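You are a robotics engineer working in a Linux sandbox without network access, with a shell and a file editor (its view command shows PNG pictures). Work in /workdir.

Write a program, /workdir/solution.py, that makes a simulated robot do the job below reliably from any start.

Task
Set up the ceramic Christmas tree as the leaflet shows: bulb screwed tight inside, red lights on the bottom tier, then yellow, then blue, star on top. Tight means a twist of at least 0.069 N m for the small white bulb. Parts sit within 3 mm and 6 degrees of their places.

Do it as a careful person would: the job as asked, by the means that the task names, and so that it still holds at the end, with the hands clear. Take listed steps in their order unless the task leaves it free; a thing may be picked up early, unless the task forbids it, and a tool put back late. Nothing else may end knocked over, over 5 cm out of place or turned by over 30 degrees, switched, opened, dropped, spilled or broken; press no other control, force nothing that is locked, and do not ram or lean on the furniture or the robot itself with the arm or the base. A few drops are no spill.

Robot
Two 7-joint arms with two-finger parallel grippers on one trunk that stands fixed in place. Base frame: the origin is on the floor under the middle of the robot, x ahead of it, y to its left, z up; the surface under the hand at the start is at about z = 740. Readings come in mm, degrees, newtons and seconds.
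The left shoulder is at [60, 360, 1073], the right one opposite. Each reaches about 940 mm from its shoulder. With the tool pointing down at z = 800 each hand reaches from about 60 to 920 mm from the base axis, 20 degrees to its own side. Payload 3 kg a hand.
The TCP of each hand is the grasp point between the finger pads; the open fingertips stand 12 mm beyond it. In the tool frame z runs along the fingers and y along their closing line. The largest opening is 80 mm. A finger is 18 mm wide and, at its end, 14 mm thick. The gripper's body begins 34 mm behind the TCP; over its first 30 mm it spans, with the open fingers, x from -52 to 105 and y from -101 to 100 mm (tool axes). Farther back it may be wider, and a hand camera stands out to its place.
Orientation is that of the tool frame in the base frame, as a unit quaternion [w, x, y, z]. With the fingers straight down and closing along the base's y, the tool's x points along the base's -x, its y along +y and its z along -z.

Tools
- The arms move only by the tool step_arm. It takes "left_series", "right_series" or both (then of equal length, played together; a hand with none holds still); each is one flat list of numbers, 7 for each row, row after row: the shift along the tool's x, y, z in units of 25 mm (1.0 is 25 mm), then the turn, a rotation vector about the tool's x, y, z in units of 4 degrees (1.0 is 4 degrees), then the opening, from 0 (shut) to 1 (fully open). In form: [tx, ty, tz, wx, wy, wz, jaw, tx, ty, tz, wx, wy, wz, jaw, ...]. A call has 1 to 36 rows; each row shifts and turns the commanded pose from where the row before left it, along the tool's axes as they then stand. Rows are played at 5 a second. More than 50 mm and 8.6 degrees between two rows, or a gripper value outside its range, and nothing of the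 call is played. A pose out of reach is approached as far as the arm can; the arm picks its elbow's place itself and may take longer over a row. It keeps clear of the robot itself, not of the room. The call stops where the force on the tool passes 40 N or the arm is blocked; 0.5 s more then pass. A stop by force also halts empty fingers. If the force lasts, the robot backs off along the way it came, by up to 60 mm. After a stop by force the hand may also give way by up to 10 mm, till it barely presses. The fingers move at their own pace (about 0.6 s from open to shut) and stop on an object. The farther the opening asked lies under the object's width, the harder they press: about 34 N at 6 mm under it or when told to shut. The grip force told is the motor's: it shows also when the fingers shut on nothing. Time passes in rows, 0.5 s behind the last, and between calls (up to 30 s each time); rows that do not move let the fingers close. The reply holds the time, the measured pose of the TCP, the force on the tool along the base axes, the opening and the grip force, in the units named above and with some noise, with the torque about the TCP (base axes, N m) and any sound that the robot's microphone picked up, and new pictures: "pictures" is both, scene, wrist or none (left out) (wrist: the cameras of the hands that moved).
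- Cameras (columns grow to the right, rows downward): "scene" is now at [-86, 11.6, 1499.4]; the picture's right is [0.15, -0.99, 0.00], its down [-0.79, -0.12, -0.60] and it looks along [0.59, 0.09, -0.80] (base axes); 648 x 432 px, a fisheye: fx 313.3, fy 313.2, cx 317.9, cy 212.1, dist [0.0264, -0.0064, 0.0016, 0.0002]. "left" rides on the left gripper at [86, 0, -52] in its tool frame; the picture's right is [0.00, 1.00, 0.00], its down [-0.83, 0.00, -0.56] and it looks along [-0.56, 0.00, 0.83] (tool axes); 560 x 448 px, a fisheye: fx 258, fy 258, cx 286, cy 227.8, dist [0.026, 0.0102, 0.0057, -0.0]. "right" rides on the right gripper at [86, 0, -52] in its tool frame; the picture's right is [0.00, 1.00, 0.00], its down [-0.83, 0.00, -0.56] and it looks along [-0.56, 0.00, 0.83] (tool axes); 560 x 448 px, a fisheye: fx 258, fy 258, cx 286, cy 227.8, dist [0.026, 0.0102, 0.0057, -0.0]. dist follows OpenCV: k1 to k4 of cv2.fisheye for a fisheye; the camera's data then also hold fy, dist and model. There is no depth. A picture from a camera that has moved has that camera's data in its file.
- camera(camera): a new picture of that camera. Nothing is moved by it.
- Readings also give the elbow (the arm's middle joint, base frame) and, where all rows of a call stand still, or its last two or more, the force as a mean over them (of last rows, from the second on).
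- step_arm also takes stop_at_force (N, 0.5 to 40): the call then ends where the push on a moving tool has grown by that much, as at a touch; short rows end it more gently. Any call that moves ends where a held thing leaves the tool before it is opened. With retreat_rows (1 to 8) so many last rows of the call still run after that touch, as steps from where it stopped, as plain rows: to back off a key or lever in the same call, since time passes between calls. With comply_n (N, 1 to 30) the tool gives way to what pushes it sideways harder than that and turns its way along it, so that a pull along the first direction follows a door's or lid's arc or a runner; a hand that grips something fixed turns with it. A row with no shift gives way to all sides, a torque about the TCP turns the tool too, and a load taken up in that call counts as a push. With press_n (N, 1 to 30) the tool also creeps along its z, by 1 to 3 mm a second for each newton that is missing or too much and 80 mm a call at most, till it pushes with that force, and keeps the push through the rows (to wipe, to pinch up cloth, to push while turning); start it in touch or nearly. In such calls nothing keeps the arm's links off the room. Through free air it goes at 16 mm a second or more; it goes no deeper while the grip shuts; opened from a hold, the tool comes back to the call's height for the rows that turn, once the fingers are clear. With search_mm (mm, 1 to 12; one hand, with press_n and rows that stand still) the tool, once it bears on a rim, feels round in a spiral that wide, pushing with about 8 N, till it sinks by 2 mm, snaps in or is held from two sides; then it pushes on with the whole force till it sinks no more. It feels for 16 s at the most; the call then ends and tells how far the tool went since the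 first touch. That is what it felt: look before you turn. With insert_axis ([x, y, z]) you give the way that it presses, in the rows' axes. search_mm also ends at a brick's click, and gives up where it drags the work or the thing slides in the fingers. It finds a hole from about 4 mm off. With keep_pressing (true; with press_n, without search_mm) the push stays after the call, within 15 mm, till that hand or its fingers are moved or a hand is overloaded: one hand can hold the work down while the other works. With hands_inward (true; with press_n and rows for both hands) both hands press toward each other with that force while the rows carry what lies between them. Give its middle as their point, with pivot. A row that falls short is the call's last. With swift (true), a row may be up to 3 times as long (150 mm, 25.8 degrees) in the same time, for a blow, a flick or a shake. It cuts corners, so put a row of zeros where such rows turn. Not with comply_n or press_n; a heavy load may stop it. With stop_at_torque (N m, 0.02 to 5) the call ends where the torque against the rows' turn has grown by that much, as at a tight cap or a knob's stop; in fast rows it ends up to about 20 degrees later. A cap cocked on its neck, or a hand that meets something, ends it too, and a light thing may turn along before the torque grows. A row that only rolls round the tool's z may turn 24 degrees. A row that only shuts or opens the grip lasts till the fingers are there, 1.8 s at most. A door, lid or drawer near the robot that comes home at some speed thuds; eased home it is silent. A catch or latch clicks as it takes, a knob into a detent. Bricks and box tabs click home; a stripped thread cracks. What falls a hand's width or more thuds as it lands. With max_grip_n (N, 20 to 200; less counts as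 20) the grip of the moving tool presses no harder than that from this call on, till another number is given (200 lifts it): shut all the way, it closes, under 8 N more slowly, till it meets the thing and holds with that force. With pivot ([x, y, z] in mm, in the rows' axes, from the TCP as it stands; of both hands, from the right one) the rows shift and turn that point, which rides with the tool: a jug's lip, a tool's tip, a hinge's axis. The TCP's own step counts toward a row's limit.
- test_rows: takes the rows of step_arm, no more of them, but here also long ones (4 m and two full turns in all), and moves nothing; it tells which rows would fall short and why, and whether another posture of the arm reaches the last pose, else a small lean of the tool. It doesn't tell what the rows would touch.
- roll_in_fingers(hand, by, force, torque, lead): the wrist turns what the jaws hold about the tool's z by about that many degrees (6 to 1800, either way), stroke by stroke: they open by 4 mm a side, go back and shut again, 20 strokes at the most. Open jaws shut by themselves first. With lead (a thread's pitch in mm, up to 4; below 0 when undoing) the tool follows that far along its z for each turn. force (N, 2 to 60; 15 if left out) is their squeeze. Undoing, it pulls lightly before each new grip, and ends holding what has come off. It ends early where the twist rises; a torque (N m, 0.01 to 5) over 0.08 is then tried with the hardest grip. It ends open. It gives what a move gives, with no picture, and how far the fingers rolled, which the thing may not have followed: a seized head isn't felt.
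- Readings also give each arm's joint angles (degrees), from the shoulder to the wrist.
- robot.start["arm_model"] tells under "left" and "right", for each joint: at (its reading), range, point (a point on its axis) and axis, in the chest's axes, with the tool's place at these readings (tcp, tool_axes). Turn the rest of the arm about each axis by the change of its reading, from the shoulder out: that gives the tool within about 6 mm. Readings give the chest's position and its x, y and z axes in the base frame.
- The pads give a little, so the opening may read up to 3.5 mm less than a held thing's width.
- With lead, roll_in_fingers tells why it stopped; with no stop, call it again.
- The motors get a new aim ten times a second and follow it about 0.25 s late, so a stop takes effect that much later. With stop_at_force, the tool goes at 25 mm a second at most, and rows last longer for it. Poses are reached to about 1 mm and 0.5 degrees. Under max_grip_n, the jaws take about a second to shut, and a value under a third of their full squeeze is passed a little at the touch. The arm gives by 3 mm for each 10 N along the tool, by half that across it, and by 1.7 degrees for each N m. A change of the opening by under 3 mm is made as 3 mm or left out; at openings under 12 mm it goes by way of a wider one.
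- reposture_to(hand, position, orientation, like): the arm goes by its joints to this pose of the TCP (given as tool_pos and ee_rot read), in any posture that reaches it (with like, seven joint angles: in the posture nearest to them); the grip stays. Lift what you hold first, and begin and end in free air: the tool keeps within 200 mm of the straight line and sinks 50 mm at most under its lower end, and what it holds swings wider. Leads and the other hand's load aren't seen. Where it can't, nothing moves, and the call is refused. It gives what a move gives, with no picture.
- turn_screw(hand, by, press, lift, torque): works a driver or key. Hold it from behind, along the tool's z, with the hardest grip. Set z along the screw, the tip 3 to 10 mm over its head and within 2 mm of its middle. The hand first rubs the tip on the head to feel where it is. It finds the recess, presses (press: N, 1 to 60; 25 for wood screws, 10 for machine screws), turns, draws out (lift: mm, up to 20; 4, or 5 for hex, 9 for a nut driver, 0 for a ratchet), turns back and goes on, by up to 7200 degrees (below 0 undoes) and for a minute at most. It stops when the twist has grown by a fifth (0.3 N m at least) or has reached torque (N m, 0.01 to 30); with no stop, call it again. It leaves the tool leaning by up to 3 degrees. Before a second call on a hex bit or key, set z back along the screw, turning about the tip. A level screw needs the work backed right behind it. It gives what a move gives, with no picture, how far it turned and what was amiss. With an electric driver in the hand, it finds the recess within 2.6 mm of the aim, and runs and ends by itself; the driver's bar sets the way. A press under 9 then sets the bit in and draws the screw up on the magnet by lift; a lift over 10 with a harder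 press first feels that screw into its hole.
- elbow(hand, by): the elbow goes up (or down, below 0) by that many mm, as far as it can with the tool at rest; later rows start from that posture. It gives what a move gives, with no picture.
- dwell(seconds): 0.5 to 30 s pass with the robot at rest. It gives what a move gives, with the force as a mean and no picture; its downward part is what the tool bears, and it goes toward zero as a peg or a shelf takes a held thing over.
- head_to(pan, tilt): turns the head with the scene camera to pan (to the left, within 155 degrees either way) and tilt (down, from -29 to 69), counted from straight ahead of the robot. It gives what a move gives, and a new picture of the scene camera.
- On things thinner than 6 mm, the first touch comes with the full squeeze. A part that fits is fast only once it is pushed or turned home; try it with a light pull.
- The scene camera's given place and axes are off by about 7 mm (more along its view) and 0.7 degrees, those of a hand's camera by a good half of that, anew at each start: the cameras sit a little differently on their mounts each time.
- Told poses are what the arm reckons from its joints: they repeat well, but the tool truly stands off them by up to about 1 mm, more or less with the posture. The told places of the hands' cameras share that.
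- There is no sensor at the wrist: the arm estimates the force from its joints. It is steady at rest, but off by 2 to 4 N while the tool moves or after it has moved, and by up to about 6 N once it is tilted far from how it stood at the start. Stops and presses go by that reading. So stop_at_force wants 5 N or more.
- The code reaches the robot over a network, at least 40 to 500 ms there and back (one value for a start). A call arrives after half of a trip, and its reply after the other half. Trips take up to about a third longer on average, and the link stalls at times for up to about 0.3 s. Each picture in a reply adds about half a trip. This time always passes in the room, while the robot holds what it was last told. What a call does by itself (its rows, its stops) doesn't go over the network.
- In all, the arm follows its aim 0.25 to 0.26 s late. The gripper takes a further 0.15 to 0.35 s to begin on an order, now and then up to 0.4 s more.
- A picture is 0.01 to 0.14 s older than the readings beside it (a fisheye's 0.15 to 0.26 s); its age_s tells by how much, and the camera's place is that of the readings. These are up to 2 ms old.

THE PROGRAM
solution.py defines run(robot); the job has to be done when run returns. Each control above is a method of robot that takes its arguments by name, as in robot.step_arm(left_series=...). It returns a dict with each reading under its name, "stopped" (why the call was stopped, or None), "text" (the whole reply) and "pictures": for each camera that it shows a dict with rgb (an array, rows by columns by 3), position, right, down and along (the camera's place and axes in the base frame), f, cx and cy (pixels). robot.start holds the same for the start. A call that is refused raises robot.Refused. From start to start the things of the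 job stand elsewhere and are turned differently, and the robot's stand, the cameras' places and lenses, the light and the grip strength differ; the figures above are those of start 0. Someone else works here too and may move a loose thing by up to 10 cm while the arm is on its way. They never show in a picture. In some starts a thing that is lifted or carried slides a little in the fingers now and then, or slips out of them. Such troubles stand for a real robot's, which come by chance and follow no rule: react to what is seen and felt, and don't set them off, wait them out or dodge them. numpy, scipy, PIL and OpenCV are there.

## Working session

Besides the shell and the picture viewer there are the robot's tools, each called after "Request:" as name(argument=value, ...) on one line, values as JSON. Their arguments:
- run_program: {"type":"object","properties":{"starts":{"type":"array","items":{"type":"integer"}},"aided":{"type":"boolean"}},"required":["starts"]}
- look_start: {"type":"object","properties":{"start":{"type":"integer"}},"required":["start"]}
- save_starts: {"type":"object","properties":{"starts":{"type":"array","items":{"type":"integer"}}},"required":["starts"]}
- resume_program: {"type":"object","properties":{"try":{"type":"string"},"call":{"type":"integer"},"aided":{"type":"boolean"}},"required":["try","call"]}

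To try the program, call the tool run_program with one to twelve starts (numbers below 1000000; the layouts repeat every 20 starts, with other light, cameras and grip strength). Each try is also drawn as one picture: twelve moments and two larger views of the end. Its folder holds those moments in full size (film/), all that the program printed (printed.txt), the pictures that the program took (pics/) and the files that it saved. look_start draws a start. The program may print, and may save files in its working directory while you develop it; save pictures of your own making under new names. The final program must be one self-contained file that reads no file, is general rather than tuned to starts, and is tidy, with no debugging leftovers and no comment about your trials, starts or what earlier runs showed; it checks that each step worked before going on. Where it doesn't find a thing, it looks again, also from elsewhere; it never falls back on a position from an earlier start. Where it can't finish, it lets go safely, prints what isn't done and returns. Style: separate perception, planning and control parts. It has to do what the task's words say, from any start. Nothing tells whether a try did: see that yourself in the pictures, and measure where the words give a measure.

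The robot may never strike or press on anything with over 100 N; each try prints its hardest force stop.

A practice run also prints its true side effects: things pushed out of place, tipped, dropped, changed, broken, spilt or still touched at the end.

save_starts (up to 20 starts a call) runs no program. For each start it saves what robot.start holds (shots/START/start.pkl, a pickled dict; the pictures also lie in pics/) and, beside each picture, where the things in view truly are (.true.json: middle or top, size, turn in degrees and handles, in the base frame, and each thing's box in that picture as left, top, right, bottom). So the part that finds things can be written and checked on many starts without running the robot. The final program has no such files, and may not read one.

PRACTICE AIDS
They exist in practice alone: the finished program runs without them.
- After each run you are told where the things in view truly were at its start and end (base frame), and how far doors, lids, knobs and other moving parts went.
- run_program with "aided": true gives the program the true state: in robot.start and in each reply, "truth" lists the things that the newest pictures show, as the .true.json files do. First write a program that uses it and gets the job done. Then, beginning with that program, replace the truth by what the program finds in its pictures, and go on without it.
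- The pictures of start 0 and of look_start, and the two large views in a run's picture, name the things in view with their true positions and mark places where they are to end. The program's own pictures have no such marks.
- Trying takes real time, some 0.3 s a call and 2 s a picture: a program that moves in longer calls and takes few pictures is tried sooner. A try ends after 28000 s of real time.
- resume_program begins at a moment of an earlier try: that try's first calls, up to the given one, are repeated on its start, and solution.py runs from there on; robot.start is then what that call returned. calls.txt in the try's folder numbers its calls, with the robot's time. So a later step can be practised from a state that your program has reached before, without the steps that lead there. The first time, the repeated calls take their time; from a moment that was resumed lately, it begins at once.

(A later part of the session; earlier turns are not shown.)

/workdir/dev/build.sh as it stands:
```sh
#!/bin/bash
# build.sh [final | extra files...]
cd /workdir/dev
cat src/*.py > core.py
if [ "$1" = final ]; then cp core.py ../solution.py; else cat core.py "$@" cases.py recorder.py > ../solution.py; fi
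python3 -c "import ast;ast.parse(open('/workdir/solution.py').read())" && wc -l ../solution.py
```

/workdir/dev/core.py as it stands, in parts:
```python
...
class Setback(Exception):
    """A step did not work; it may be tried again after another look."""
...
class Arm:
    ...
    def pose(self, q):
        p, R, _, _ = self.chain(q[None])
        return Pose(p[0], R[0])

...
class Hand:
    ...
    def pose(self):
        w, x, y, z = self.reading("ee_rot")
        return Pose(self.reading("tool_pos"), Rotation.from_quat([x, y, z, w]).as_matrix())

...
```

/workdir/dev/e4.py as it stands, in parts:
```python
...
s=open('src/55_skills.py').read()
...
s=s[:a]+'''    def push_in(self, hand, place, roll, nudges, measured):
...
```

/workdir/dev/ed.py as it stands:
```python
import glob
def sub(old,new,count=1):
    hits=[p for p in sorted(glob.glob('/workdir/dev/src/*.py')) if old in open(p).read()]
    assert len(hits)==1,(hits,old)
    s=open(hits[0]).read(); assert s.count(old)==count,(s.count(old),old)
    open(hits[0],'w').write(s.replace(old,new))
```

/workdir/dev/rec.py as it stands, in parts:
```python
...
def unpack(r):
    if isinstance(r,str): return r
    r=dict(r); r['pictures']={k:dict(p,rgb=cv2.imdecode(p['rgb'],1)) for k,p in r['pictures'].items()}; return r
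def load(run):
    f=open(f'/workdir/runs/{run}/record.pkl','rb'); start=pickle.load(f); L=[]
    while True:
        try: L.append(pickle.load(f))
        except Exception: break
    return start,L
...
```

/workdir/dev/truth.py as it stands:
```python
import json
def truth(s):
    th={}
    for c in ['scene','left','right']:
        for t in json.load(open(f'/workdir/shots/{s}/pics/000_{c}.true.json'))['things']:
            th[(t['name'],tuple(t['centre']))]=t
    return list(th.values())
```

Request:
run_program(starts=[140,141,142,143,144,145,146,147,148,149,150,151], aided=false)

```text
start 140: the program crashed; ended at 12 s after 8 calls; force stops 0; side effects: none; picture: runs/038_start140/film.png
truly, at the start (base frame, mm): tree base middle [552.0, -7.0, 770.0], turned -117.0 degrees; ceramic tree middle [494.0, 219.0, 842.0], turned 27.0 degrees; red peg light middle [476.0, -182.0, 766.0], turned 146.0 degrees; red peg light middle [717.0, -135.0, 766.0], turned -9.0 degrees; red peg light middle [642.0, -395.0, 757.0], turned 80.0 degrees; red peg light middle [665.0, -102.0, 766.0], turned -177.0 degrees; red peg light middle [434.0, -302.0, 757.0], turned 46.0 degrees; yellow peg light middle [494.0, -133.0, 766.0], turned 52.0 degrees; yellow peg light middle [498.0, -396.0, 757.0], turned -76.0 degrees; yellow peg light middle [717.0, 1.0, 766.0], turned -162.0 degrees; yellow peg light middle [552.0, -320.0, 766.0], turned -100.0 degrees; blue peg light middle [456.0, -140.0, 757.0], turned 53.0 degrees; blue peg light middle [701.0, -48.0, 766.0], turned 36.0 degrees; blue peg light middle [487.0, -227.0, 766.0], turned -99.0 degrees; orange star middle [640.0, -330.0, 780.0], turned -90.0 degrees; small white bulb middle [675.0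, 197.0, 759.0], turned 1.0 degrees
truly, at the end (base frame, mm): tree base middle [552.0, -7.0, 770.0], turned -117.0 degrees; ceramic tree middle [494.0, 219.0, 842.0], turned 27.0 degrees; red peg light middle [476.0, -182.0, 766.0], turned 146.0 degrees; red peg light middle [717.0, -135.0, 766.0], turned -9.0 degrees; red peg light middle [665.0, -102.0, 766.0], turned -177.0 degrees; red peg light middle [434.0, -302.0, 757.0], turned 46.0 degrees; yellow peg light middle [494.0, -133.0, 766.0], turned 52.0 degrees; yellow peg light middle [498.0, -396.0, 757.0], turned -76.0 degrees; yellow peg light middle [717.0, 1.0, 766.0], turned -162.0 degrees; yellow peg light middle [552.0, -320.0, 766.0], turned -100.0 degrees; blue peg light middle [456.0, -140.0, 757.0], turned 53.0 degrees; blue peg light middle [701.0, -48.0, 766.0], turned 36.0 degrees; blue peg light middle [487.0, -227.0, 766.0], turned -99.0 degrees; orange star middle [640.0, -330.0, 780.0], turned -90.0 degrees; small white bulb middle [675.0, 197.0, 759.0], turned 1.0 degrees; grey felt board middle [590.0, 30.0, 752.0], turned -90.0 degrees
Traceback (most recent call last):
  File "solution.py", line 2319, in run
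    Job(robot).run()
    ~~~~~~~~~~~~~~^^
  File "solution.py", line 2285, in run
    crew.prepare()
    ~~~~~~~~~~~~^^
  File "solution.py", line 1937, in prepare
    views.append(hand.look())
                 ~~~~~~~~~^^
  File "solution.py", line 1832, in look
    reply = self.move(*poses, settle=2, pictures="wrist", **options)
  File "solution.py", line 1763, in move
    short = np.linalg.norm(poses[-1].p - self.pose.p)
                           ~~~~~^^^^
IndexError: tuple index out of range

start 141: the program crashed; ended at 13 s after 7 calls; force stops 0; side effects: none; picture: runs/038_start141/film.png
truly, at the start (base frame, mm): tree base middle [591.0, 110.0, 770.0], turned 79.0 degrees; ceramic tree middle [519.0, 379.0, 842.0], turned -101.0 degrees; red peg light middle [730.0, 104.0, 757.0], turned 73.0 degrees; red peg light middle [613.0, -93.0, 766.0], turned 94.0 degrees; red peg light middle [656.0, -239.0, 766.0], turned -95.0 degrees; red peg light middle [462.0, 4.0, 755.0], turned -100.0 degrees; red peg light middle [430.0, -135.0, 757.0], turned -23.0 degrees; yellow peg light middle [690.0, 65.0, 766.0], turned -24.0 degrees; yellow peg light middle [613.0, -121.0, 766.0], turned -39.0 degrees; yellow peg light middle [668.0, -89.0, 766.0], turned -38.0 degrees; yellow peg light middle [505.0, -248.0, 757.0], turned -120.0 degrees; blue peg light middle [692.0, -10.0, 766.0], turned -8.0 degrees; blue peg light middle [709.0, 186.0, 766.0], turned 170.0 degrees; blue peg light middle [455.0, 166.0, 757.0], turned 128.0 degrees; orange star middle [640.0, -180.0, 780.0], turned -90.0 degrees; small white bulb middle [591.0, 516.0, 759.0], turned 87.0 degrees
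truly, at the end (base frame, mm): tree base middle [591.0, 110.0, 770.0], turned 79.0 degrees; ceramic tree middle [519.0, 379.0, 842.0], turned -101.0 degrees; red peg light middle [730.0, 104.0, 757.0], turned 73.0 degrees; red peg light middle [613.0, -93.0, 766.0], turned 94.0 degrees; red peg light middle [656.0, -239.0, 766.0], turned -95.0 degrees; red peg light middle [462.0, 4.0, 755.0], turned -100.0 degrees; red peg light middle [430.0, -135.0, 757.0], turned -23.0 degrees; yellow peg light middle [690.0, 65.0, 766.0], turned -24.0 degrees; yellow peg light middle [613.0, -121.0, 766.0], turned -39.0 degrees; yellow peg light middle [668.0, -89.0, 766.0], turned -38.0 degrees; yellow peg light middle [505.0, -248.0, 757.0], turned -120.0 degrees; blue peg light middle [692.0, -10.0, 766.0], turned -8.0 degrees; blue peg light middle [709.0, 186.0, 766.0], turned 170.0 degrees; blue peg light middle [455.0, 166.0, 757.0], turned 128.0 degrees; orange star middle [640.0, -180.0, 780.0], turned -90.0 degrees; small white bulb middle [591.0, 516.0, 759.0], turned 87.0 degrees
Traceback (most recent call last):
  File "solution.py", line 2319, in run
    Job(robot).run()
    ~~~~~~~~~~~~~~^^
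  File "solution.py", line 2285, in run
    crew.prepare()
    ~~~~~~~~~~~~^^
  File "solution.py", line 1937, in prepare
    views.append(hand.look())
                 ~~~~~~~~~^^
  File "solution.py", line 1832, in look
    reply = self.move(*poses, settle=2, pictures="wrist", **options)
  File "solution.py", line 1763, in move
    short = np.linalg.norm(poses[-1].p - self.pose.p)
                           ~~~~~^^^^
IndexError: tuple index out of range

start 142: the program crashed; ended at 13 s after 7 calls; force stops 0; side effects: none; picture: runs/038_start142/film.png
truly, at the start (base frame, mm): tree base middle [659.0, 211.0, 770.0], turned -91.0 degrees; ceramic tree middle [596.0, 430.0, 842.0], turned 71.0 degrees; red peg light middle [659.0, 294.0, 766.0], turned 169.0 degrees; red peg light middle [741.0, 65.0, 766.0], turned -88.0 degrees; red peg light middle [562.0, 98.0, 766.0], turned -178.0 degrees; red peg light middle [796.0, -181.0, 755.0], turned -90.0 degrees; red peg light middle [567.0, -202.0, 766.0], turned 177.0 degrees; yellow peg light middle [739.0, 107.0, 766.0], turned -48.0 degrees; yellow peg light middle [744.0, 274.0, 766.0], turned -57.0 degrees; yellow peg light middle [671.0, 92.0, 766.0], turned -67.0 degrees; yellow peg light middle [759.0, -61.0, 766.0], turned -60.0 degrees; blue peg light middle [622.0, 107.0, 766.0], turned -102.0 degrees; blue peg light middle [817.0, 260.0, 757.0], turned 67.0 degrees; blue peg light middle [765.0, 185.0, 766.0], turned 126.0 degrees; orange star middle [723.0, -150.0, 780.0], turned -91.0 degrees; small white bulb middle [742.0, 559.0, 759.0], turned 45.0 degrees
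truly, at the end (base frame, mm): tree base middle [659.0, 211.0, 770.0], turned -91.0 degrees; ceramic tree middle [596.0, 430.0, 842.0], turned 71.0 degrees; red peg light middle [659.0, 294.0, 766.0], turned 169.0 degrees; red peg light middle [741.0, 65.0, 766.0], turned -88.0 degrees; red peg light middle [562.0, 98.0, 766.0], turned -178.0 degrees; red peg light middle [567.0, -202.0, 766.0], turned 177.0 degrees; yellow peg light middle [739.0, 107.0, 766.0], turned -48.0 degrees; yellow peg light middle [744.0, 274.0, 766.0], turned -57.0 degrees; yellow peg light middle [671.0, 92.0, 766.0], turned -67.0 degrees; yellow peg light middle [759.0, -61.0, 766.0], turned -60.0 degrees; blue peg light middle [622.0, 107.0, 766.0], turned -102.0 degrees; blue peg light middle [817.0, 260.0, 757.0], turned 67.0 degrees; blue peg light middle [765.0, 185.0, 766.0], turned 126.0 degrees; orange star middle [723.0, -150.0, 780.0], turned -91.0 degrees; small white bulb middle [742.0, 559.0, 759.0], turned 45.0 degrees; grey felt board middle [679.0, 211.0, 752.0], turned -91.0 degrees
Traceback (most recent call last):
  File "solution.py", line 2319, in run
    Job(robot).run()
    ~~~~~~~~~~~~~~^^
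  File "solution.py", line 2285, in run
    crew.prepare()
    ~~~~~~~~~~~~^^
  File "solution.py", line 1937, in prepare
    views.append(hand.look())
                 ~~~~~~~~~^^
  File "solution.py", line 1832, in look
    reply = self.move(*poses, settle=2, pictures="wrist", **options)
  File "solution.py", line 1763, in move
    short = np.linalg.norm(poses[-1].p - self.pose.p)
                           ~~~~~^^^^
IndexError: tuple index out of range

start 143: the program crashed; ended at 13 s after 7 calls; force stops 0; side effects: none; picture: runs/038_start143/film.png
truly, at the start (base frame, mm): tree base middle [641.0, 107.0, 770.0], turned -114.0 degrees; ceramic tree middle [500.0, 330.0, 842.0], turned 97.0 degrees; red peg light middle [725.0, -184.0, 746.0], turned -104.0 degrees; red peg light middle [688.0, -38.0, 766.0], turned 83.0 degrees; red peg light middle [681.0, -253.0, 766.0], turned 82.0 degrees; red peg light middle [538.0, -18.0, 766.0], turned -106.0 degrees; red peg light middle [470.0, -228.0, 766.0], turned -74.0 degrees; yellow peg light middle [477.0, 141.0, 766.0], turned 55.0 degrees; yellow peg light middle [592.0, -142.0, 766.0], turned -40.0 degrees; yellow peg light middle [473.0, -14.0, 766.0], turned -53.0 degrees; yellow peg light middle [673.0, -298.0, 766.0], turned 6.0 degrees; blue peg light middle [544.0, -279.0, 766.0], turned 173.0 degrees; blue peg light middle [626.0, -9.0, 766.0], turned -110.0 degrees; blue peg light middle [576.0, -287.0, 766.0], turned -108.0 degrees; orange star middle [625.0, -272.0, 780.0], turned -91.0 degrees; small white bulb middle [648.0, 274.0, 759.0], turned -33.0 degrees
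truly, at the end (base frame, mm): tree base middle [641.0, 107.0, 770.0], turned -114.0 degrees; ceramic tree middle [500.0, 330.0, 842.0], turned 97.0 degrees; red peg light middle [725.0, -184.0, 746.0], turned -104.0 degrees; red peg light middle [688.0, -38.0, 766.0], turned 83.0 degrees; red peg light middle [681.0, -253.0, 766.0], turned 82.0 degrees; red peg light middle [538.0, -18.0, 766.0], turned -106.0 degrees; red peg light middle [470.0, -228.0, 766.0], turned -74.0 degrees; yellow peg light middle [477.0, 141.0, 766.0], turned 55.0 degrees; yellow peg light middle [592.0, -142.0, 766.0], turned -40.0 degrees; yellow peg light middle [473.0, -14.0, 766.0], turned -53.0 degrees; yellow peg light middle [673.0, -298.0, 766.0], turned 6.0 degrees; blue peg light middle [544.0, -279.0, 766.0], turned 173.0 degrees; blue peg light middle [626.0, -9.0, 766.0], turned -110.0 degrees; blue peg light middle [576.0, -287.0, 766.0], turned -108.0 degrees; orange star middle [625.0, -272.0, 780.0], turned -91.0 degrees; small white bulb middle [648.0, 274.0, 759.0], turned -33.0 degrees
Traceback (most recent call last):
  File "solution.py", line 2319, in run
    Job(robot).run()
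    ~~~~~~~~~~~~~~^^
  File "solution.py", line 2285, in run
    crew.prepare()
    ~~~~~~~~~~~~^^
  File "solution.py", line 1937, in prepare
    views.append(hand.look())
                 ~~~~~~~~~^^
  File "solution.py", line 1832, in look
    reply = self.move(*poses, settle=2, pictures="wrist", **options)
  File "solution.py", line 1763, in move
    short = np.linalg.norm(poses[-1].p - self.pose.p)
                           ~~~~~^^^^
IndexError: tuple index out of range

start 144: the program crashed; ended at 14 s after 7 calls; force stops 0; side effects: none; picture: runs/038_start144/film.png
truly, at the start (base frame, mm): tree base middle [618.0, 5.0, 770.0], turned -88.0 degrees; ceramic tree middle [666.0, 293.0, 842.0], turned -45.0 degrees; red peg light middle [615.0, -368.0, 766.0], turned 149.0 degrees; red peg light middle [754.0, -193.0, 766.0], turned -117.0 degrees; red peg light middle [654.0, -110.0, 766.0], turned 114.0 degrees; red peg light middle [647.0, -349.0, 766.0], turned -158.0 degrees; red peg light middle [470.0, -357.0, 757.0], turned 87.0 degrees; yellow peg light middle [762.0, -74.0, 766.0], turned -63.0 degrees; yellow peg light middle [715.0, -307.0, 766.0], turned 163.0 degrees; yellow peg light middle [756.0, -329.0, 766.0], turned 139.0 degrees; yellow peg light middle [730.0, -391.0, 766.0], turned -155.0 degrees; blue peg light middle [503.0, 21.0, 757.0], turned -42.0 degrees; blue peg light middle [716.0, -245.0, 766.0], turned 177.0 degrees; blue peg light middle [563.0, -112.0, 766.0], turned -114.0 degrees; orange star middle [698.0, -353.0, 780.0], turned -88.0 degrees; small white bulb middle [628.0, 97.0, 759.0], turned 163.0 degrees
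truly, at the end (base frame, mm): tree base middle [618.0, 5.0, 770.0], turned -88.0 degrees; ceramic tree middle [666.0, 293.0, 842.0], turned -45.0 degrees; red peg light middle [615.0, -368.0, 766.0], turned 149.0 degrees; red peg light middle [654.0, -110.0, 766.0], turned 114.0 degrees; red peg light middle [647.0, -349.0, 766.0], turned -158.0 degrees; red peg light middle [470.0, -357.0, 757.0], turned 87.0 degrees; yellow peg light middle [762.0, -74.0, 766.0], turned -63.0 degrees; yellow peg light middle [715.0, -307.0, 766.0], turned 163.0 degrees; blue peg light middle [503.0, 21.0, 757.0], turned -42.0 degrees; blue peg light middle [716.0, -245.0, 766.0], turned 177.0 degrees; blue peg light middle [563.0, -112.0, 766.0], turned -114.0 degrees; orange star middle [698.0, -353.0, 780.0], turned -88.0 degrees; small white bulb middle [628.0, 97.0, 759.0], turned 163.0 degrees
Traceback (most recent call last):
  File "solution.py", line 2319, in run
    Job(robot).run()
    ~~~~~~~~~~~~~~^^
  File "solution.py", line 2285, in run
    crew.prepare()
    ~~~~~~~~~~~~^^
  File "solution.py", line 1937, in prepare
    views.append(hand.look())
                 ~~~~~~~~~^^
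  File "solution.py", line 1832, in look
    reply = self.move(*poses, settle=2, pictures="wrist", **options)
  File "solution.py", line 1763, in move
    short = np.linalg.norm(poses[-1].p - self.pose.p)
                           ~~~~~^^^^
IndexError: tuple index out of range

start 145: the program crashed; ended at 14 s after 7 calls; force stops 0; side effects: none; picture: runs/038_start145/film.png
truly, at the start (base frame, mm): tree base middle [546.0, 119.0, 770.0], turned -131.0 degrees; ceramic tree middle [693.0, 351.0, 842.0], turned -169.0 degrees; red peg light middle [662.0, -163.0, 766.0], turned 147.0 degrees; red peg light middle [652.0, -131.0, 766.0], turned -5.0 degrees; red peg light middle [752.0, 59.0, 766.0], turned 59.0 degrees; red peg light middle [717.0, -33.0, 766.0], turned 100.0 degrees; red peg light middle [492.0, -252.0, 757.0], turned 135.0 degrees; yellow peg light middle [736.0, 222.0, 766.0], turned 179.0 degrees; yellow peg light middle [650.0, -70.0, 766.0], turned 165.0 degrees; yellow peg light middle [710.0, -373.0, 746.0], turned -55.0 degrees; yellow peg light middle [663.0, -288.0, 766.0], turned -171.0 degrees; blue peg light middle [662.0, 181.0, 766.0], turned 113.0 degrees; blue peg light middle [774.0, -79.0, 757.0], turned -156.0 degrees; blue peg light middle [725.0, -257.0, 766.0], turned -84.0 degrees; orange star middle [690.0, -230.0, 780.0], turned -90.0 degrees; small white bulb middle [634.0, 491.0, 759.0], turned 8.0 degrees
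truly, at the end (base frame, mm): tree base middle [546.0, 119.0, 770.0], turned -131.0 degrees; ceramic tree middle [693.0, 351.0, 842.0], turned -169.0 degrees; red peg light middle [662.0, -163.0, 766.0], turned 147.0 degrees; red peg light middle [652.0, -131.0, 766.0], turned -5.0 degrees; red peg light middle [752.0, 59.0, 766.0], turned 59.0 degrees; red peg light middle [717.0, -33.0, 766.0], turned 100.0 degrees; red peg light middle [492.0, -252.0, 757.0], turned 135.0 degrees; yellow peg light middle [736.0, 222.0, 766.0], turned 179.0 degrees; yellow peg light middle [650.0, -70.0, 766.0], turned 165.0 degrees; yellow peg light middle [663.0, -288.0, 766.0], turned -171.0 degrees; blue peg light middle [662.0, 181.0, 766.0], turned 113.0 degrees; orange star middle [690.0, -230.0, 780.0], turned -90.0 degrees; small white bulb middle [634.0, 491.0, 759.0], turned 8.0 degrees; grey felt board middle [640.0, 130.0, 752.0], turned -90.0 degrees
Traceback (most recent call last):
  File "solution.py", line 2319, in run
    Job(robot).run()
    ~~~~~~~~~~~~~~^^
  File "solution.py", line 2285, in run
    crew.prepare()
    ~~~~~~~~~~~~^^
  File "solution.py", line 1937, in prepare
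    views.append(hand.look())
                 ~~~~~~~~~^^
  File "solution.py", line 1832, in look
    reply = self.move(*poses, settle=2, pictures="wrist", **options)
  File "solution.py", line 1763, in move
    short = np.linalg.norm(poses[-1].p - self.pose.p)
                           ~~~~~^^^^
IndexError: tuple index out of range

start 146: the program crashed; ended at 14 s after 7 calls; force stops 0; side effects: none; picture: runs/038_start146/film.png
truly, at the start (base frame, mm): tree base middle [458.0, 112.0, 770.0], turned -79.0 degrees; ceramic tree middle [645.0, 201.0, 842.0], turned 1.0 degrees; red peg light middle [598.0, -292.0, 766.0], turned 85.0 degrees; red peg light middle [701.0, 12.0, 766.0], turned 146.0 degrees; red peg light middle [665.0, 68.0, 766.0], turned 21.0 degrees; red peg light middle [557.0, -167.0, 766.0], turned 80.0 degrees; red peg light middle [511.0, -329.0, 766.0], turned 166.0 degrees; yellow peg light middle [520.0, -33.0, 766.0], turned -97.0 degrees; yellow peg light middle [570.0, -1.0, 766.0], turned 13.0 degrees; yellow peg light middle [681.0, -228.0, 766.0], turned 100.0 degrees; yellow peg light middle [693.0, -51.0, 766.0], turned 166.0 degrees; blue peg light middle [624.0, -190.0, 766.0], turned 4.0 degrees; blue peg light middle [619.0, -318.0, 766.0], turned -105.0 degrees; blue peg light middle [646.0, -8.0, 766.0], turned 95.0 degrees; orange star middle [656.0, -282.0, 780.0], turned -88.0 degrees; small white bulb middle [560.0, 489.0, 759.0], turned 56.0 degrees
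truly, at the end (base frame, mm): tree base middle [458.0, 112.0, 770.0], turned -79.0 degrees; ceramic tree middle [645.0, 201.0, 842.0], turned 1.0 degrees; red peg light middle [598.0, -292.0, 766.0], turned 85.0 degrees; red peg light middle [701.0, 12.0, 766.0], turned 146.0 degrees; red peg light middle [665.0, 68.0, 766.0], turned 21.0 degrees; red peg light middle [557.0, -167.0, 766.0], turned 80.0 degrees; red peg light middle [511.0, -329.0, 766.0], turned 166.0 degrees; yellow peg light middle [520.0, -33.0, 766.0], turned -97.0 degrees; yellow peg light middle [570.0, -1.0, 766.0], turned 13.0 degrees; yellow peg light middle [681.0, -228.0, 766.0], turned 100.0 degrees; yellow peg light middle [693.0, -51.0, 766.0], turned 166.0 degrees; blue peg light middle [624.0, -190.0, 766.0], turned 4.0 degrees; blue peg light middle [619.0, -318.0, 766.0], turned -105.0 degrees; blue peg light middle [646.0, -8.0, 766.0], turned 95.0 degrees; orange star middle [656.0, -282.0, 780.0], turned -88.0 degrees; small white bulb middle [560.0, 489.0, 759.0], turned 56.0 degrees
Traceback (most recent call last):
  File "solution.py", line 2319, in run
    Job(robot).run()
    ~~~~~~~~~~~~~~^^
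  File "solution.py", line 2285, in run
    crew.prepare()
    ~~~~~~~~~~~~^^
  File "solution.py", line 1937, in prepare
    views.append(hand.look())
                 ~~~~~~~~~^^
  File "solution.py", line 1832, in look
    reply = self.move(*poses, settle=2, pictures="wrist", **options)
  File "solution.py", line 1763, in move
    short = np.linalg.norm(poses[-1].p - self.pose.p)
                           ~~~~~^^^^
IndexError: tuple index out of range

start 147: the program crashed; ended at 14 s after 8 calls; force stops 0; side effects: none; picture: runs/038_start147/film.png
truly, at the start (base frame, mm): tree base middle [517.0, 122.0, 770.0], turned -134.0 degrees; ceramic tree middle [567.0, 359.0, 842.0], turned 12.0 degrees; red peg light middle [560.0, 11.0, 766.0], turned 101.0 degrees; red peg light middle [478.0, -350.0, 757.0], turned -80.0 degrees; red peg light middle [477.0, -46.0, 766.0], turned 55.0 degrees; red peg light middle [654.0, 14.0, 766.0], turned -120.0 degrees; red peg light middle [465.0, -259.0, 757.0], turned -111.0 degrees; yellow peg light middle [593.0, -312.0, 766.0], turned 117.0 degrees; yellow peg light middle [605.0, -6.0, 766.0], turned 166.0 degrees; yellow peg light middle [584.0, -253.0, 766.0], turned -119.0 degrees; yellow peg light middle [699.0, -110.0, 766.0], turned 120.0 degrees; blue peg light middle [612.0, -149.0, 766.0], turned -155.0 degrees; blue peg light middle [615.0, -184.0, 766.0], turned 117.0 degrees; blue peg light middle [645.0, 57.0, 766.0], turned -154.0 degrees; orange star middle [650.0, -256.0, 780.0], turned -85.0 degrees; small white bulb middle [451.0, 241.0, 759.0], turned -132.0 degrees
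truly, at the end (base frame, mm): tree base middle [517.0, 122.0, 770.0], turned -134.0 degrees; ceramic tree middle [567.0, 359.0, 842.0], turned 12.0 degrees; red peg light middle [560.0, 11.0, 766.0], turned 101.0 degrees; red peg light middle [478.0, -350.0, 757.0], turned -80.0 degrees; red peg light middle [477.0, -46.0, 766.0], turned 55.0 degrees; red peg light middle [654.0, 14.0, 766.0], turned -120.0 degrees; red peg light middle [465.0, -259.0, 757.0], turned -111.0 degrees; yellow peg light middle [593.0, -312.0, 766.0], turned 117.0 degrees; yellow peg light middle [605.0, -6.0, 766.0], turned 166.0 degrees; yellow peg light middle [584.0, -253.0, 766.0], turned -119.0 degrees; yellow peg light middle [699.0, -110.0, 766.0], turned 120.0 degrees; blue peg light middle [612.0, -149.0, 766.0], turned -155.0 degrees; blue peg light middle [615.0, -184.0, 766.0], turned 117.0 degrees; blue peg light middle [645.0, 57.0, 766.0], turned -154.0 degrees; orange star middle [650.0, -256.0, 780.0], turned -85.0 degrees; small white bulb middle [451.0, 241.0, 759.0], turned -132.0 degrees
Traceback (most recent call last):
  File "solution.py", line 2319, in run
    Job(robot).run()
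    ~~~~~~~~~~~~~~^^
  File "solution.py", line 2285, in run
    crew.prepare()
    ~~~~~~~~~~~~^^
  File "solution.py", line 1937, in prepare
    views.append(hand.look())
                 ~~~~~~~~~^^
  File "solution.py", line 1832, in look
    reply = self.move(*poses, settle=2, pictures="wrist", **options)
  File "solution.py", line 1763, in move
    short = np.linalg.norm(poses[-1].p - self.pose.p)
                           ~~~~~^^^^
IndexError: tuple index out of range

start 148: the program crashed; ended at 13 s after 7 calls; force stops 0; side effects: none; picture: runs/038_start148/film.png
truly, at the start (base frame, mm): tree base middle [627.0, 66.0, 770.0], turned -97.0 degrees; ceramic tree middle [587.0, 239.0, 842.0], turned 89.0 degrees; red peg light middle [700.0, -371.0, 766.0], turned -101.0 degrees; red peg light middle [611.0, -39.0, 766.0], turned -159.0 degrees; red peg light middle [582.0, -82.0, 766.0], turned -130.0 degrees; red peg light middle [473.0, -127.0, 766.0], turned 11.0 degrees; red peg light middle [463.0, -354.0, 766.0], turned 27.0 degrees; yellow peg light middle [432.0, 92.0, 746.0], turned 89.0 degrees; yellow peg light middle [592.0, -349.0, 766.0], turned -132.0 degrees; yellow peg light middle [565.0, -44.0, 766.0], turned -4.0 degrees; yellow peg light middle [556.0, -324.0, 766.0], turned -36.0 degrees; blue peg light middle [535.0, -119.0, 766.0], turned -119.0 degrees; blue peg light middle [476.0, -25.0, 766.0], turned 100.0 degrees; blue peg light middle [607.0, -283.0, 766.0], turned 9.0 degrees; orange star middle [637.0, -320.0, 780.0], turned -90.0 degrees; small white bulb middle [601.0, 397.0, 759.0], turned -162.0 degrees
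truly, at the end (base frame, mm): tree base middle [627.0, 66.0, 770.0], turned -97.0 degrees; ceramic tree middle [587.0, 239.0, 842.0], turned 89.0 degrees; red peg light middle [611.0, -39.0, 766.0], turned -159.0 degrees; red peg light middle [582.0, -82.0, 766.0], turned -130.0 degrees; red peg light middle [473.0, -127.0, 766.0], turned 11.0 degrees; red peg light middle [463.0, -354.0, 766.0], turned 27.0 degrees; yellow peg light middle [432.0, 92.0, 746.0], turned 89.0 degrees; yellow peg light middle [592.0, -349.0, 766.0], turned -132.0 degrees; yellow peg light middle [565.0, -44.0, 766.0], turned -4.0 degrees; yellow peg light middle [556.0, -324.0, 766.0], turned -36.0 degrees; blue peg light middle [535.0, -119.0, 766.0], turned -119.0 degrees; blue peg light middle [476.0, -25.0, 766.0], turned 100.0 degrees; blue peg light middle [607.0, -283.0, 766.0], turned 9.0 degrees; orange star middle [637.0, -320.0, 780.0], turned -90.0 degrees; small white bulb middle [601.0, 397.0, 759.0], turned -162.0 degrees; grey felt board middle [589.0, 41.0, 752.0], turned -90.0 degrees
Traceback (most recent call last):
  File "solution.py", line 2319, in run
    Job(robot).run()
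    ~~~~~~~~~~~~~~^^
  File "solution.py", line 2285, in run
    crew.prepare()
    ~~~~~~~~~~~~^^
  File "solution.py", line 1937, in prepare
    views.append(hand.look())
                 ~~~~~~~~~^^
  File "solution.py", line 1832, in look
    reply = self.move(*poses, settle=2, pictures="wrist", **options)
  File "solution.py", line 1763, in move
    short = np.linalg.norm(poses[-1].p - self.pose.p)
                           ~~~~~^^^^
IndexError: tuple index out of range

start 149: the program crashed; ended at 19 s after 8 calls; force stops 0; side effects: none; picture: runs/038_start149/film.png
truly, at the start (base frame, mm): tree base middle [724.0, 129.0, 770.0], turned 0.0 degrees; ceramic tree middle [666.0, 365.0, 842.0], turned -22.0 degrees; red peg light middle [599.0, -67.0, 766.0], turned -21.0 degrees; red peg light middle [586.0, 192.0, 766.0], turned -160.0 degrees; red peg light middle [453.0, 199.0, 746.0], turned 92.0 degrees; red peg light middle [607.0, -212.0, 766.0], turned 119.0 degrees; red peg light middle [497.0, -273.0, 757.0], turned 13.0 degrees; yellow peg light middle [735.0, 9.0, 766.0], turned 162.0 degrees; yellow peg light middle [734.0, -71.0, 766.0], turned 28.0 degrees; yellow peg light middle [530.0, -11.0, 766.0], turned -60.0 degrees; yellow peg light middle [513.0, -49.0, 766.0], turned 41.0 degrees; blue peg light middle [719.0, -242.0, 766.0], turned 54.0 degrees; blue peg light middle [527.0, 74.0, 766.0], turned 123.0 degrees; blue peg light middle [583.0, 233.0, 766.0], turned -10.0 degrees; orange star middle [683.0, -194.0, 780.0], turned -91.0 degrees; small white bulb middle [474.0, 391.0, 750.0], turned -63.0 degrees
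truly, at the end (base frame, mm): tree base middle [724.0, 129.0, 770.0], turned 0.0 degrees; ceramic tree middle [666.0, 365.0, 842.0], turned -22.0 degrees; red peg light middle [599.0, -67.0, 766.0], turned -21.0 degrees; red peg light middle [586.0, 192.0, 766.0], turned -160.0 degrees; red peg light middle [453.0, 199.0, 746.0], turned 92.0 degrees; red peg light middle [607.0, -212.0, 766.0], turned 119.0 degrees; red peg light middle [497.0, -273.0, 757.0], turned 13.0 degrees; yellow peg light middle [735.0, 9.0, 766.0], turned 162.0 degrees; yellow peg light middle [734.0, -71.0, 766.0], turned 28.0 degrees; yellow peg light middle [530.0, -11.0, 766.0], turned -60.0 degrees; yellow peg light middle [513.0, -49.0, 766.0], turned 41.0 degrees; blue peg light middle [719.0, -242.0, 766.0], turned 54.0 degrees; blue peg light middle [527.0, 74.0, 766.0], turned 123.0 degrees; blue peg light middle [583.0, 233.0, 766.0], turned -10.0 degrees; orange star middle [683.0, -194.0, 780.0], turned -91.0 degrees; small white bulb middle [474.0, 391.0, 750.0], turned -63.0 degrees
Traceback (most recent call last):
  File "solution.py", line 2319, in run
    Job(robot).run()
    ~~~~~~~~~~~~~~^^
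  File "solution.py", line 2285, in run
    crew.prepare()
    ~~~~~~~~~~~~^^
  File "solution.py", line 1937, in prepare
    views.append(hand.look())
                 ~~~~~~~~~^^
  File "solution.py", line 1832, in look
    reply = self.move(*poses, settle=2, pictures="wrist", **options)
  File "solution.py", line 1763, in move
    short = np.linalg.norm(poses[-1].p - self.pose.p)
                           ~~~~~^^^^
IndexError: tuple index out of range

start 150: the program crashed; ended at 13 s after 7 calls; force stops 0; side effects: none; picture: runs/038_start150/film.png
truly, at the start (base frame, mm): tree base middle [692.0, 49.0, 770.0], turned 32.0 degrees; ceramic tree middle [679.0, 266.0, 842.0], turned 66.0 degrees; red peg light middle [515.0, -55.0, 766.0], turned -175.0 degrees; red peg light middle [586.0, -328.0, 766.0], turned -66.0 degrees; red peg light middle [727.0, -253.0, 766.0], turned 93.0 degrees; red peg light middle [577.0, -12.0, 766.0], turned -105.0 degrees; red peg light middle [505.0, -199.0, 757.0], turned 177.0 degrees; yellow peg light middle [704.0, -184.0, 766.0], turned -14.0 degrees; yellow peg light middle [595.0, -116.0, 755.0], turned 79.0 degrees; yellow peg light middle [510.0, -350.0, 757.0], turned 159.0 degrees; yellow peg light middle [520.0, -166.0, 766.0], turned -47.0 degrees; blue peg light middle [503.0, 100.0, 757.0], turned -34.0 degrees; blue peg light middle [572.0, 111.0, 766.0], turned 96.0 degrees; blue peg light middle [731.0, -101.0, 766.0], turned -62.0 degrees; orange star middle [690.0, -280.0, 780.0], turned -90.0 degrees; small white bulb middle [463.0, 300.0, 750.0], turned -28.0 degrees
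truly, at the end (base frame, mm): tree base middle [692.0, 49.0, 770.0], turned 32.0 degrees; ceramic tree middle [679.0, 266.0, 842.0], turned 66.0 degrees; red peg light middle [515.0, -55.0, 766.0], turned -175.0 degrees; red peg light middle [586.0, -328.0, 766.0], turned -66.0 degrees; red peg light middle [577.0, -12.0, 766.0], turned -105.0 degrees; red peg light middle [505.0, -199.0, 757.0], turned 177.0 degrees; yellow peg light middle [595.0, -116.0, 755.0], turned 79.0 degrees; yellow peg light middle [510.0, -350.0, 757.0], turned 159.0 degrees; yellow peg light middle [520.0, -166.0, 766.0], turned -47.0 degrees; blue peg light middle [503.0, 100.0, 757.0], turned -34.0 degrees; blue peg light middle [572.0, 111.0, 766.0], turned 96.0 degrees; blue peg light middle [731.0, -101.0, 766.0], turned -62.0 degrees; orange star middle [690.0, -280.0, 780.0], turned -90.0 degrees; small white bulb middle [463.0, 300.0, 750.0], turned -28.0 degrees; grey felt board middle [640.0, 80.0, 752.0], turned -90.0 degrees
Traceback (most recent call last):
  File "solution.py", line 2319, in run
    Job(robot).run()
    ~~~~~~~~~~~~~~^^
  File "solution.py", line 2285, in run
    crew.prepare()
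    ~~~~~~~~~~~~^^
  File "solution.py", line 1937, in prepare
    views.append(hand.look())
                 ~~~~~~~~~^^
  File "solution.py", line 1832, in look
    reply = self.move(*poses, settle=2, pictures="wrist", **options)
  File "solution.py", line 1763, in move
    short = np.linalg.norm(poses[-1].p - self.pose.p)
                           ~~~~~^^^^
IndexError: tuple index out of range

start 151: the program crashed; ended at 13 s after 7 calls; force stops 0; side effects: none; picture: runs/038_start151/film.png
truly, at the start (base frame, mm): tree base middle [494.0, -32.0, 770.0], turned -47.0 degrees; ceramic tree middle [480.0, 181.0, 842.0], turned 77.0 degrees; red peg light middle [656.0, -35.0, 766.0], turned 144.0 degrees; red peg light middle [596.0, -254.0, 766.0], turned 103.0 degrees; red peg light middle [730.0, -192.0, 757.0], turned -110.0 degrees; red peg light middle [485.0, -140.0, 766.0], turned -126.0 degrees; red peg light middle [446.0, -337.0, 757.0], turned 59.0 degrees; yellow peg light middle [541.0, -296.0, 766.0], turned 97.0 degrees; yellow peg light middle [691.0, -28.0, 766.0], turned -158.0 degrees; yellow peg light middle [673.0, -381.0, 766.0], turned -102.0 degrees; yellow peg light middle [719.0, -229.0, 766.0], turned 131.0 degrees; blue peg light middle [610.0, -358.0, 766.0], turned -105.0 degrees; blue peg light middle [744.0, -124.0, 746.0], turned -102.0 degrees; blue peg light middle [710.0, -278.0, 766.0], turned 113.0 degrees; orange star middle [640.0, -380.0, 780.0], turned -90.0 degrees; small white bulb middle [563.0, 385.0, 759.0], turned -52.0 degrees
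truly, at the end (base frame, mm): tree base middle [494.0, -32.0, 770.0], turned -47.0 degrees; ceramic tree middle [480.0, 181.0, 842.0], turned 77.0 degrees; red peg light middle [656.0, -35.0, 766.0], turned 144.0 degrees; red peg light middle [596.0, -254.0, 766.0], turned 103.0 degrees; red peg light middle [485.0, -140.0, 766.0], turned -126.0 degrees; red peg light middle [446.0, -337.0, 757.0], turned 59.0 degrees; yellow peg light middle [541.0, -296.0, 766.0], turned 97.0 degrees; yellow peg light middle [691.0, -28.0, 766.0], turned -158.0 degrees; yellow peg light middle [719.0, -229.0, 766.0], turned 131.0 degrees; blue peg light middle [610.0, -358.0, 766.0], turned -105.0 degrees; blue peg light middle [744.0, -124.0, 746.0], turned -102.0 degrees; blue peg light middle [710.0, -278.0, 766.0], turned 113.0 degrees; orange star middle [640.0, -380.0, 780.0], turned -90.0 degrees; small white bulb middle [563.0, 385.0, 759.0], turned -52.0 degrees
Traceback (most recent call last):
  File "solution.py", line 2319, in run
    Job(robot).run()
    ~~~~~~~~~~~~~~^^
  File "solution.py", line 2285, in run
    crew.prepare()
    ~~~~~~~~~~~~^^
  File "solution.py", line 1937, in prepare
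    views.append(hand.look())
                 ~~~~~~~~~^^
  File "solution.py", line 1832, in look
    reply = self.move(*poses, settle=2, pictures="wrist", **options)
  File "solution.py", line 1763, in move
    short = np.linalg.norm(poses[-1].p - self.pose.p)
                           ~~~~~^^^^
IndexError: tuple index out of range
```

```bash
cd /workdir/dev; python3 - <<'E'
from ed import sub
sub('''        short = np.linalg.norm(poses[-1].p - self.pose.p)
        if "out of reach" in reply["text"] and short > tolerance:
            raise Setback(f"the {self.side} arm doesn't reach there")
''','''        if poses and "out of reach" in reply["text"]:
            if np.linalg.norm(poses[-1].p - self.pose.p) > tolerance:
                raise Setback(f"the {self.side} arm doesn't reach there")
''')
E
./build.sh final; diff <(cat src_bak_037/*.py) core.py; cat replay.py
```

```text
2319 ../solution.py
205c205
<         return gaps.min(-1)
---
>         return gaps.min(-1, initial=1000)
249d248
< SOCKET_HEIGHT = 38          # the mouth of the lamp socket, over the base's foot
577c576
<     """The pose, shifted by x[:3] and turned by x[3:6] about the pivot, in the outer frame's axes."""
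---
>     """The pose, shifted by x[:3] and turned by x[3:6] about the pivot, in the outer axes."""
661c660,661
<     return confirmed(views, "tray", pose.moved(-12 * Z), (5, 5, 5, 0.01, 0.01, 1), (8, 5, 3, 2), 0.4)
---
>     return confirmed(views, "tray", pose.moved(-12 * Z), (5, 5, 5, 0.01, 0.01, 1),
>                      (8, 5, 3, 2), 0.4)
716a717,722
> def screens_of(tree, filled, hole):
>     """What may hide a part in the hole: the tree and, roughly, the parts in its other holes."""
>     centres = HOLES[sorted(filled - {hole})] + 11 * Z
>     return [tree, Thing("lights", Balls(centres, np.full(len(centres), 7.5)), tree.pose)]
> 
> 
722c728
<             yield from edges_of(HOLE_PARTS[k], [shown])(view, seat(shown, k))
---
>             yield from edges_of(HOLE_PARTS[k], screens_of(shown, filled, k))(view, seat(shown, k))
754,759d759
<     def is_filled(tree, k):
<         core = seat(tree, k).apply(np.outer((0.7, 0.85, 1, 1.15, 1.3), BULK[HOLE_PARTS[k]] * Z))
<         shares, counts = vote(views, FEATURES[HOLE_PARTS[k]], core, [tree])
<         share = shares @ counts / max(counts.sum(), 1)
<         return share > 0.35 or k in filled_before and (share > 0.15 or not counts.any())
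< 
761c761,771
<         return {k for k in range(len(HOLES)) if is_filled(tree, k)}
---
>         """The holes that are seen to be filled, and with them those that surely still are."""
>         seen, kept = set(), set()
>         for k, part in enumerate(HOLE_PARTS):
>             core = seat(tree, k).apply(np.outer((0.7, 0.85, 1, 1.15, 1.3), BULK[part] * Z))
>             shares, counts = vote(views, FEATURES[part], core, screens_of(tree, filled_before, k))
>             share = shares @ counts / max(counts.sum(), 1)
>             if share > 0.35:
>                 seen.add(k)
>             elif k in filled_before and (share > 0.15 or counts.sum() < 12):
>                 kept.add(k)
>         return seen, seen | kept
765c775
<         filled = filled_in(tree)
---
>         _, filled = filled_in(tree)
769,770c779,780
<         quality, filled = 0.25 * fit + 0.75 * np.mean(collars or 0), filled_in(tree)
<         return quality + (1 - quality) * len(filled) / len(HOLES), tree, filled
---
>         quality, (seen, filled) = 0.25 * fit + 0.75 * np.mean(collars or 0), filled_in(tree)
>         return quality + (1 - quality) * len(seen) / len(HOLES), tree, filled
849a860
>             shifts = range(-6, 7, 3)
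851c862
<                 yield likeliest(range(arm, arm + 72, 12), [tilt], [90], [height], *[range(-6, 7, 3)] * 2)
---
>                 yield likeliest(range(arm, arm + 72, 12), [tilt], [90], [height], shifts, shifts)
918c929
<     contact, starts = hold.apply(height * Z), [hold]
---
>     contact, starts, shifts = hold.apply(height * Z), [hold], range(-9, 10, 3)
920,921c931,932
<         guesses = [adjusted(hold, np.array([dx, 0, dz, 0, flip + angle, 0]), contact) for dx, dz, angle
<                    in grid(np.arange(-9, 10, 3), np.arange(-9, 10, 3), np.arange(-60, 61, 12))]
---
>         guesses = [adjusted(hold, np.array([dx, 0, dz, 0, flip + angle, 0]), contact)
>                    for dx, dz, angle in grid(shifts, shifts, range(-60, 61, 12))]
978,979c989,991
<             if name == "star" and quality < max(0.55, self.identify(open_views, "yellow", spot)[1] - 0.08):
<                 continue
---
>             if name == "star":      # a yellow light has much the same colour
>                 if quality < max(0.55, self.identify(open_views, "yellow", spot)[1] - 0.08):
>                     continue
1003c1015
<         """Takes a thing to stand level, that high over the floor, if it nearly does; tells if so."""
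---
>         """Takes a thing to stand level, so high over the floor, if it nearly does; tells if so."""
1014c1026,1027
<             return fit_tree(views, thing, self.filled, (3, 3, rise, sway, sway, 1.5), thing.pose.p, 5)
---
>             return fit_tree(views, thing, self.filled, (3, 3, rise, sway, sway, 1.5),
>                             thing.pose.p, 5)
1044c1057,1058
<         if quality < 0.5 or np.linalg.norm(Thing(name, part.shape, pose).middle - part.middle) > 4.5:
---
>         offset = np.linalg.norm(Thing(name, part.shape, pose).middle - part.middle)
>         if quality < 0.5 or offset > 4.5:
1095c1109,1110
<         parts = [Thing(HOLE_PARTS[k], SHAPES[HOLE_PARTS[k]], seat(self.tree, k)) for k in self.filled]
---
>         parts = [Thing(name, SHAPES[name], seat(self.tree, k))
>                  for k, name in enumerate(HOLE_PARTS) if k in self.filled]
1101c1116
<         things = [self.table, self.tray, *self.racks, self.leaflet, self.base, self.tree, *self.loose]
---
>         things = [self.table, *self.screens, self.leaflet, self.base, self.tree, *self.loose]
1204c1219
<         """Postures in small steps from one to the other, all with the tool where the goal has it."""
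---
>         """Postures in small steps from one to the other, all with the goal's pose of the tool."""
1309c1324,1325
<             yield [first, self.arm.within_limits((first + last) / 2 + random.normal(0, 25, 7)), last]
---
>             between = self.arm.within_limits((first + last) / 2 + random.normal(0, 25, 7))
>             yield [first, between, last]
1334c1350,1351
<     return [Thing("arm", mount, Pose()), Thing("arm", Balls(arm.balls(q[None])[0], arm.RADII), Pose()),
---
>     links = Balls(arm.balls(q[None])[0], arm.RADII)
>     return [Thing("arm", mount, Pose()), Thing("arm", links, Pose()),
1358c1375,1376
<         hold = adjusted(hold, np.r_[-contact[1] * Y, np.degrees(np.cross(hold.axis, axis))], contact)
---
>         rotation = np.degrees(np.cross(hold.axis, axis))
>         hold = adjusted(hold, np.r_[-contact[1] * Y, rotation], contact)
1377,1378c1395,1397
<     for skew, (slant, shift) in itertools.product(range(0, 360, 15), (
<             (90, 0), (90, 4), (90, -4), (90, 6.5), (90, -6.5), (75, 0), (105, 0), (60, 0), (120, 0))):
---
>     kinds = ([(90, shift) for shift in (0, 4, -4, 6.5, -6.5)]
>              + [(slant, 0) for slant in (75, 105, 60, 120)])
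>     for skew, (slant, shift) in itertools.product(range(0, 360, 15), kinds):
1397c1416,1417
<                "star": [lying_grip("star", slant, 40, 39, roll=90) for slant in (90, 65, 115, -115)]}
---
>                "star": [lying_grip("star", slant, 40, 39, roll=90)
>                         for slant in (90, 65, 115, -115)]}
1483c1503,1504
<         steps = (np.linalg.norm(tool.step_to(pose), axis=1) / (25, 35) for pose in self.scene.mishaps)
---
>         steps = (np.linalg.norm(tool.step_to(pose), axis=1) / (25, 35)
>                  for pose in self.scene.mishaps)
1497c1518,1519
<                 if tool.axis[2] < -0.62 and not (near and np.linalg.norm(near.step_to(tool)[1]) > 25)]
---
>                 if tool.axis[2] < -0.62
>                 and not (near and np.linalg.norm(near.step_to(tool)[1]) > 25)]
1581c1603
<         """A way to put a part down: standing or lying as its pose tells, or else just as it is held."""
---
>         """A way to put a part down: standing or lying as its pose tells, or else as it is held."""
1593c1615
<         """A way to a spot where, if possible, either hand can take the part with the plainest grip."""
---
>         """A way to a spot where, if possible, either hand can take the part with a plain grip."""
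1737c1759,1760
<         reply = self.play(self.steps_through(poses, step, turn_step) + self.pause(settle), **options)
---
>         steps = self.steps_through(poses, step, turn_step) + self.pause(settle)
>         reply = self.play(steps, **options)
1740,1741c1763,1765
<         if "out of reach" in reply["text"] and np.linalg.norm(poses[-1].p - self.pose.p) > tolerance:
<             raise Setback(f"the {self.side} arm doesn't reach there")
---
>         if poses and "out of reach" in reply["text"]:
>             if np.linalg.norm(poses[-1].p - self.pose.p) > tolerance:
>                 raise Setback(f"the {self.side} arm doesn't reach there")
1828c1852
<         self.scene = None
---
>         self.scene, self.prepared = None, False
1873a1898,1903
>     def let_down(self, hand):
>         """The last resort: lowers what is still held till it rests on something, and lets go."""
>         if hand.load:
>             hand.feel(Pose((*hand.pose.p[:2], TABLE_HEIGHT), hand.pose.R))
>             hand.release()
> 
1912a1943
>         self.prepared = True
2094c2125
<         """Carries the tree or the base along the way; the base is looked at first if it is the goal."""
---
>         """Carries the tree or the base along the way; it looks at the place on the base first."""
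2117a2149,2150
>         finally:
>             self.let_down(hand)
2139c2172
<         self.scene.refind(thing, [hand.look(back(target, distance), step=12) for distance in (45, 110)])
---
>         self.scene.refind(thing, [hand.look(back(target, gap), step=12) for gap in (45, 110)])
2248,2250c2281
<         crew, setbacks, surveyed = self.crew, 0, False
<         crew.prepare()
<         must_look = True
---
>         crew, setbacks, surveyed, must_look = self.crew, 0, False, True
2253c2284,2286
<                 if must_look:
---
>                 if not crew.prepared:
>                     crew.prepare()
>                 elif must_look:
2273a2307
>         """Puts down what is held, takes the hands away and tells what is left."""
2275,2278c2309,2313
<         try:
<             for hand in crew.hands.values():
<                 if hand.load:
<                     crew.put_aside(hand)
---
>         for put_down in (crew.put_aside, crew.let_down):
>             for hand in filter(lambda hand: hand.load, crew.hands.values()):
>                 with contextlib.suppress(Setback):
>                     put_down(hand)
>         with contextlib.suppress(Setback):
2280,2281d2314
<         except Setback as setback:
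<             print(f"Could not clear away: {setback}.")
"""Replays a recorded run through its own program and pickles perception calls."""
import sys,types,pickle,numpy as np,functools
from rec import load,unpack
def replay(run,hook):
    src=open(f'/workdir/runs/{run}/solution.py').read().split('# ---- development only')[0]
    M=types.ModuleType('old'); sys.modules['old']=M; exec(src,M.__dict__)
    st,L=load(run)
    class Done(BaseException): pass
    class R:
        class Refused(Exception): pass
        start=unpack(st); n=0; last=None
        def __getattr__(s,tool):
            def call(**k):
                if s.n>=len(L): raise Done
                t,kk,r,_=L[s.n]; s.n+=1
                if t!=tool: print('diverged',s.n,t,tool); raise Done
                if isinstance(r,str): raise s.Refused(r)
                r=unpack(r)
                if r['pictures']: s.last=r
                return r
            return call
    robot=R(); hook(M,robot)
    try: M.run(robot)
    except Done: pass
def wrap(owner,name,before=None,after=None):
    f=getattr(owner,name)
    @functools.wraps(f)
    def g(*a,**k):
        m=before(*a,**k) if before else None
        r=f(*a,**k)
        if after: after(r,m,*a,**k)
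        return r
    setattr(owner,name,g)
```

```bash
cd /workdir/dev; export OMP_NUM_THREADS=1 OPENBLAS_NUM_THREADS=1; cat > y5.py <<'E'
import sys,runpy,time,numpy as np
from rec import load,unpack
for run in sys.argv[1:]:
    M=runpy.run_path('/workdir/solution.py'); st,L=load(run)
    class Done(BaseException): pass
    class R:
        class Refused(Exception): pass
        start=unpack(st); n=0
        def __getattr__(s,tool):
            def call(**k):
                if s.n>=len(L): print('past the end'); raise Done
                t,kk,r,_=L[s.n]; s.n+=1
                if t!=tool: print('diverged',s.n,t,tool); raise Done
                if isinstance(r,str): raise s.Refused(r)
                return unpack(r)
            return call
    r=R(); t0=time.time()
    try: M['run'](r); print('returned')
    except Done: pass
    print(run,r.n,len(L),'%.0fs'%(time.time()-t0),flush=True)
E
(python3 y5.py 034_start100 034_start105 034_start109 > o1.txt 2>&1 &); python3 y5.py 034_start113 034_start103 034_start114 > o2.txt 2>&1; sleep 15; cat o1.txt o2.txt
```

```text
returned
034_start100 578 578 97s
returned
034_start105 552 552 98s
returned
034_start113 590 590 88s
returned
034_start103 644 644 102s
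diverged 252 reposture_to step_arm
034_start114 252 587 73s
```

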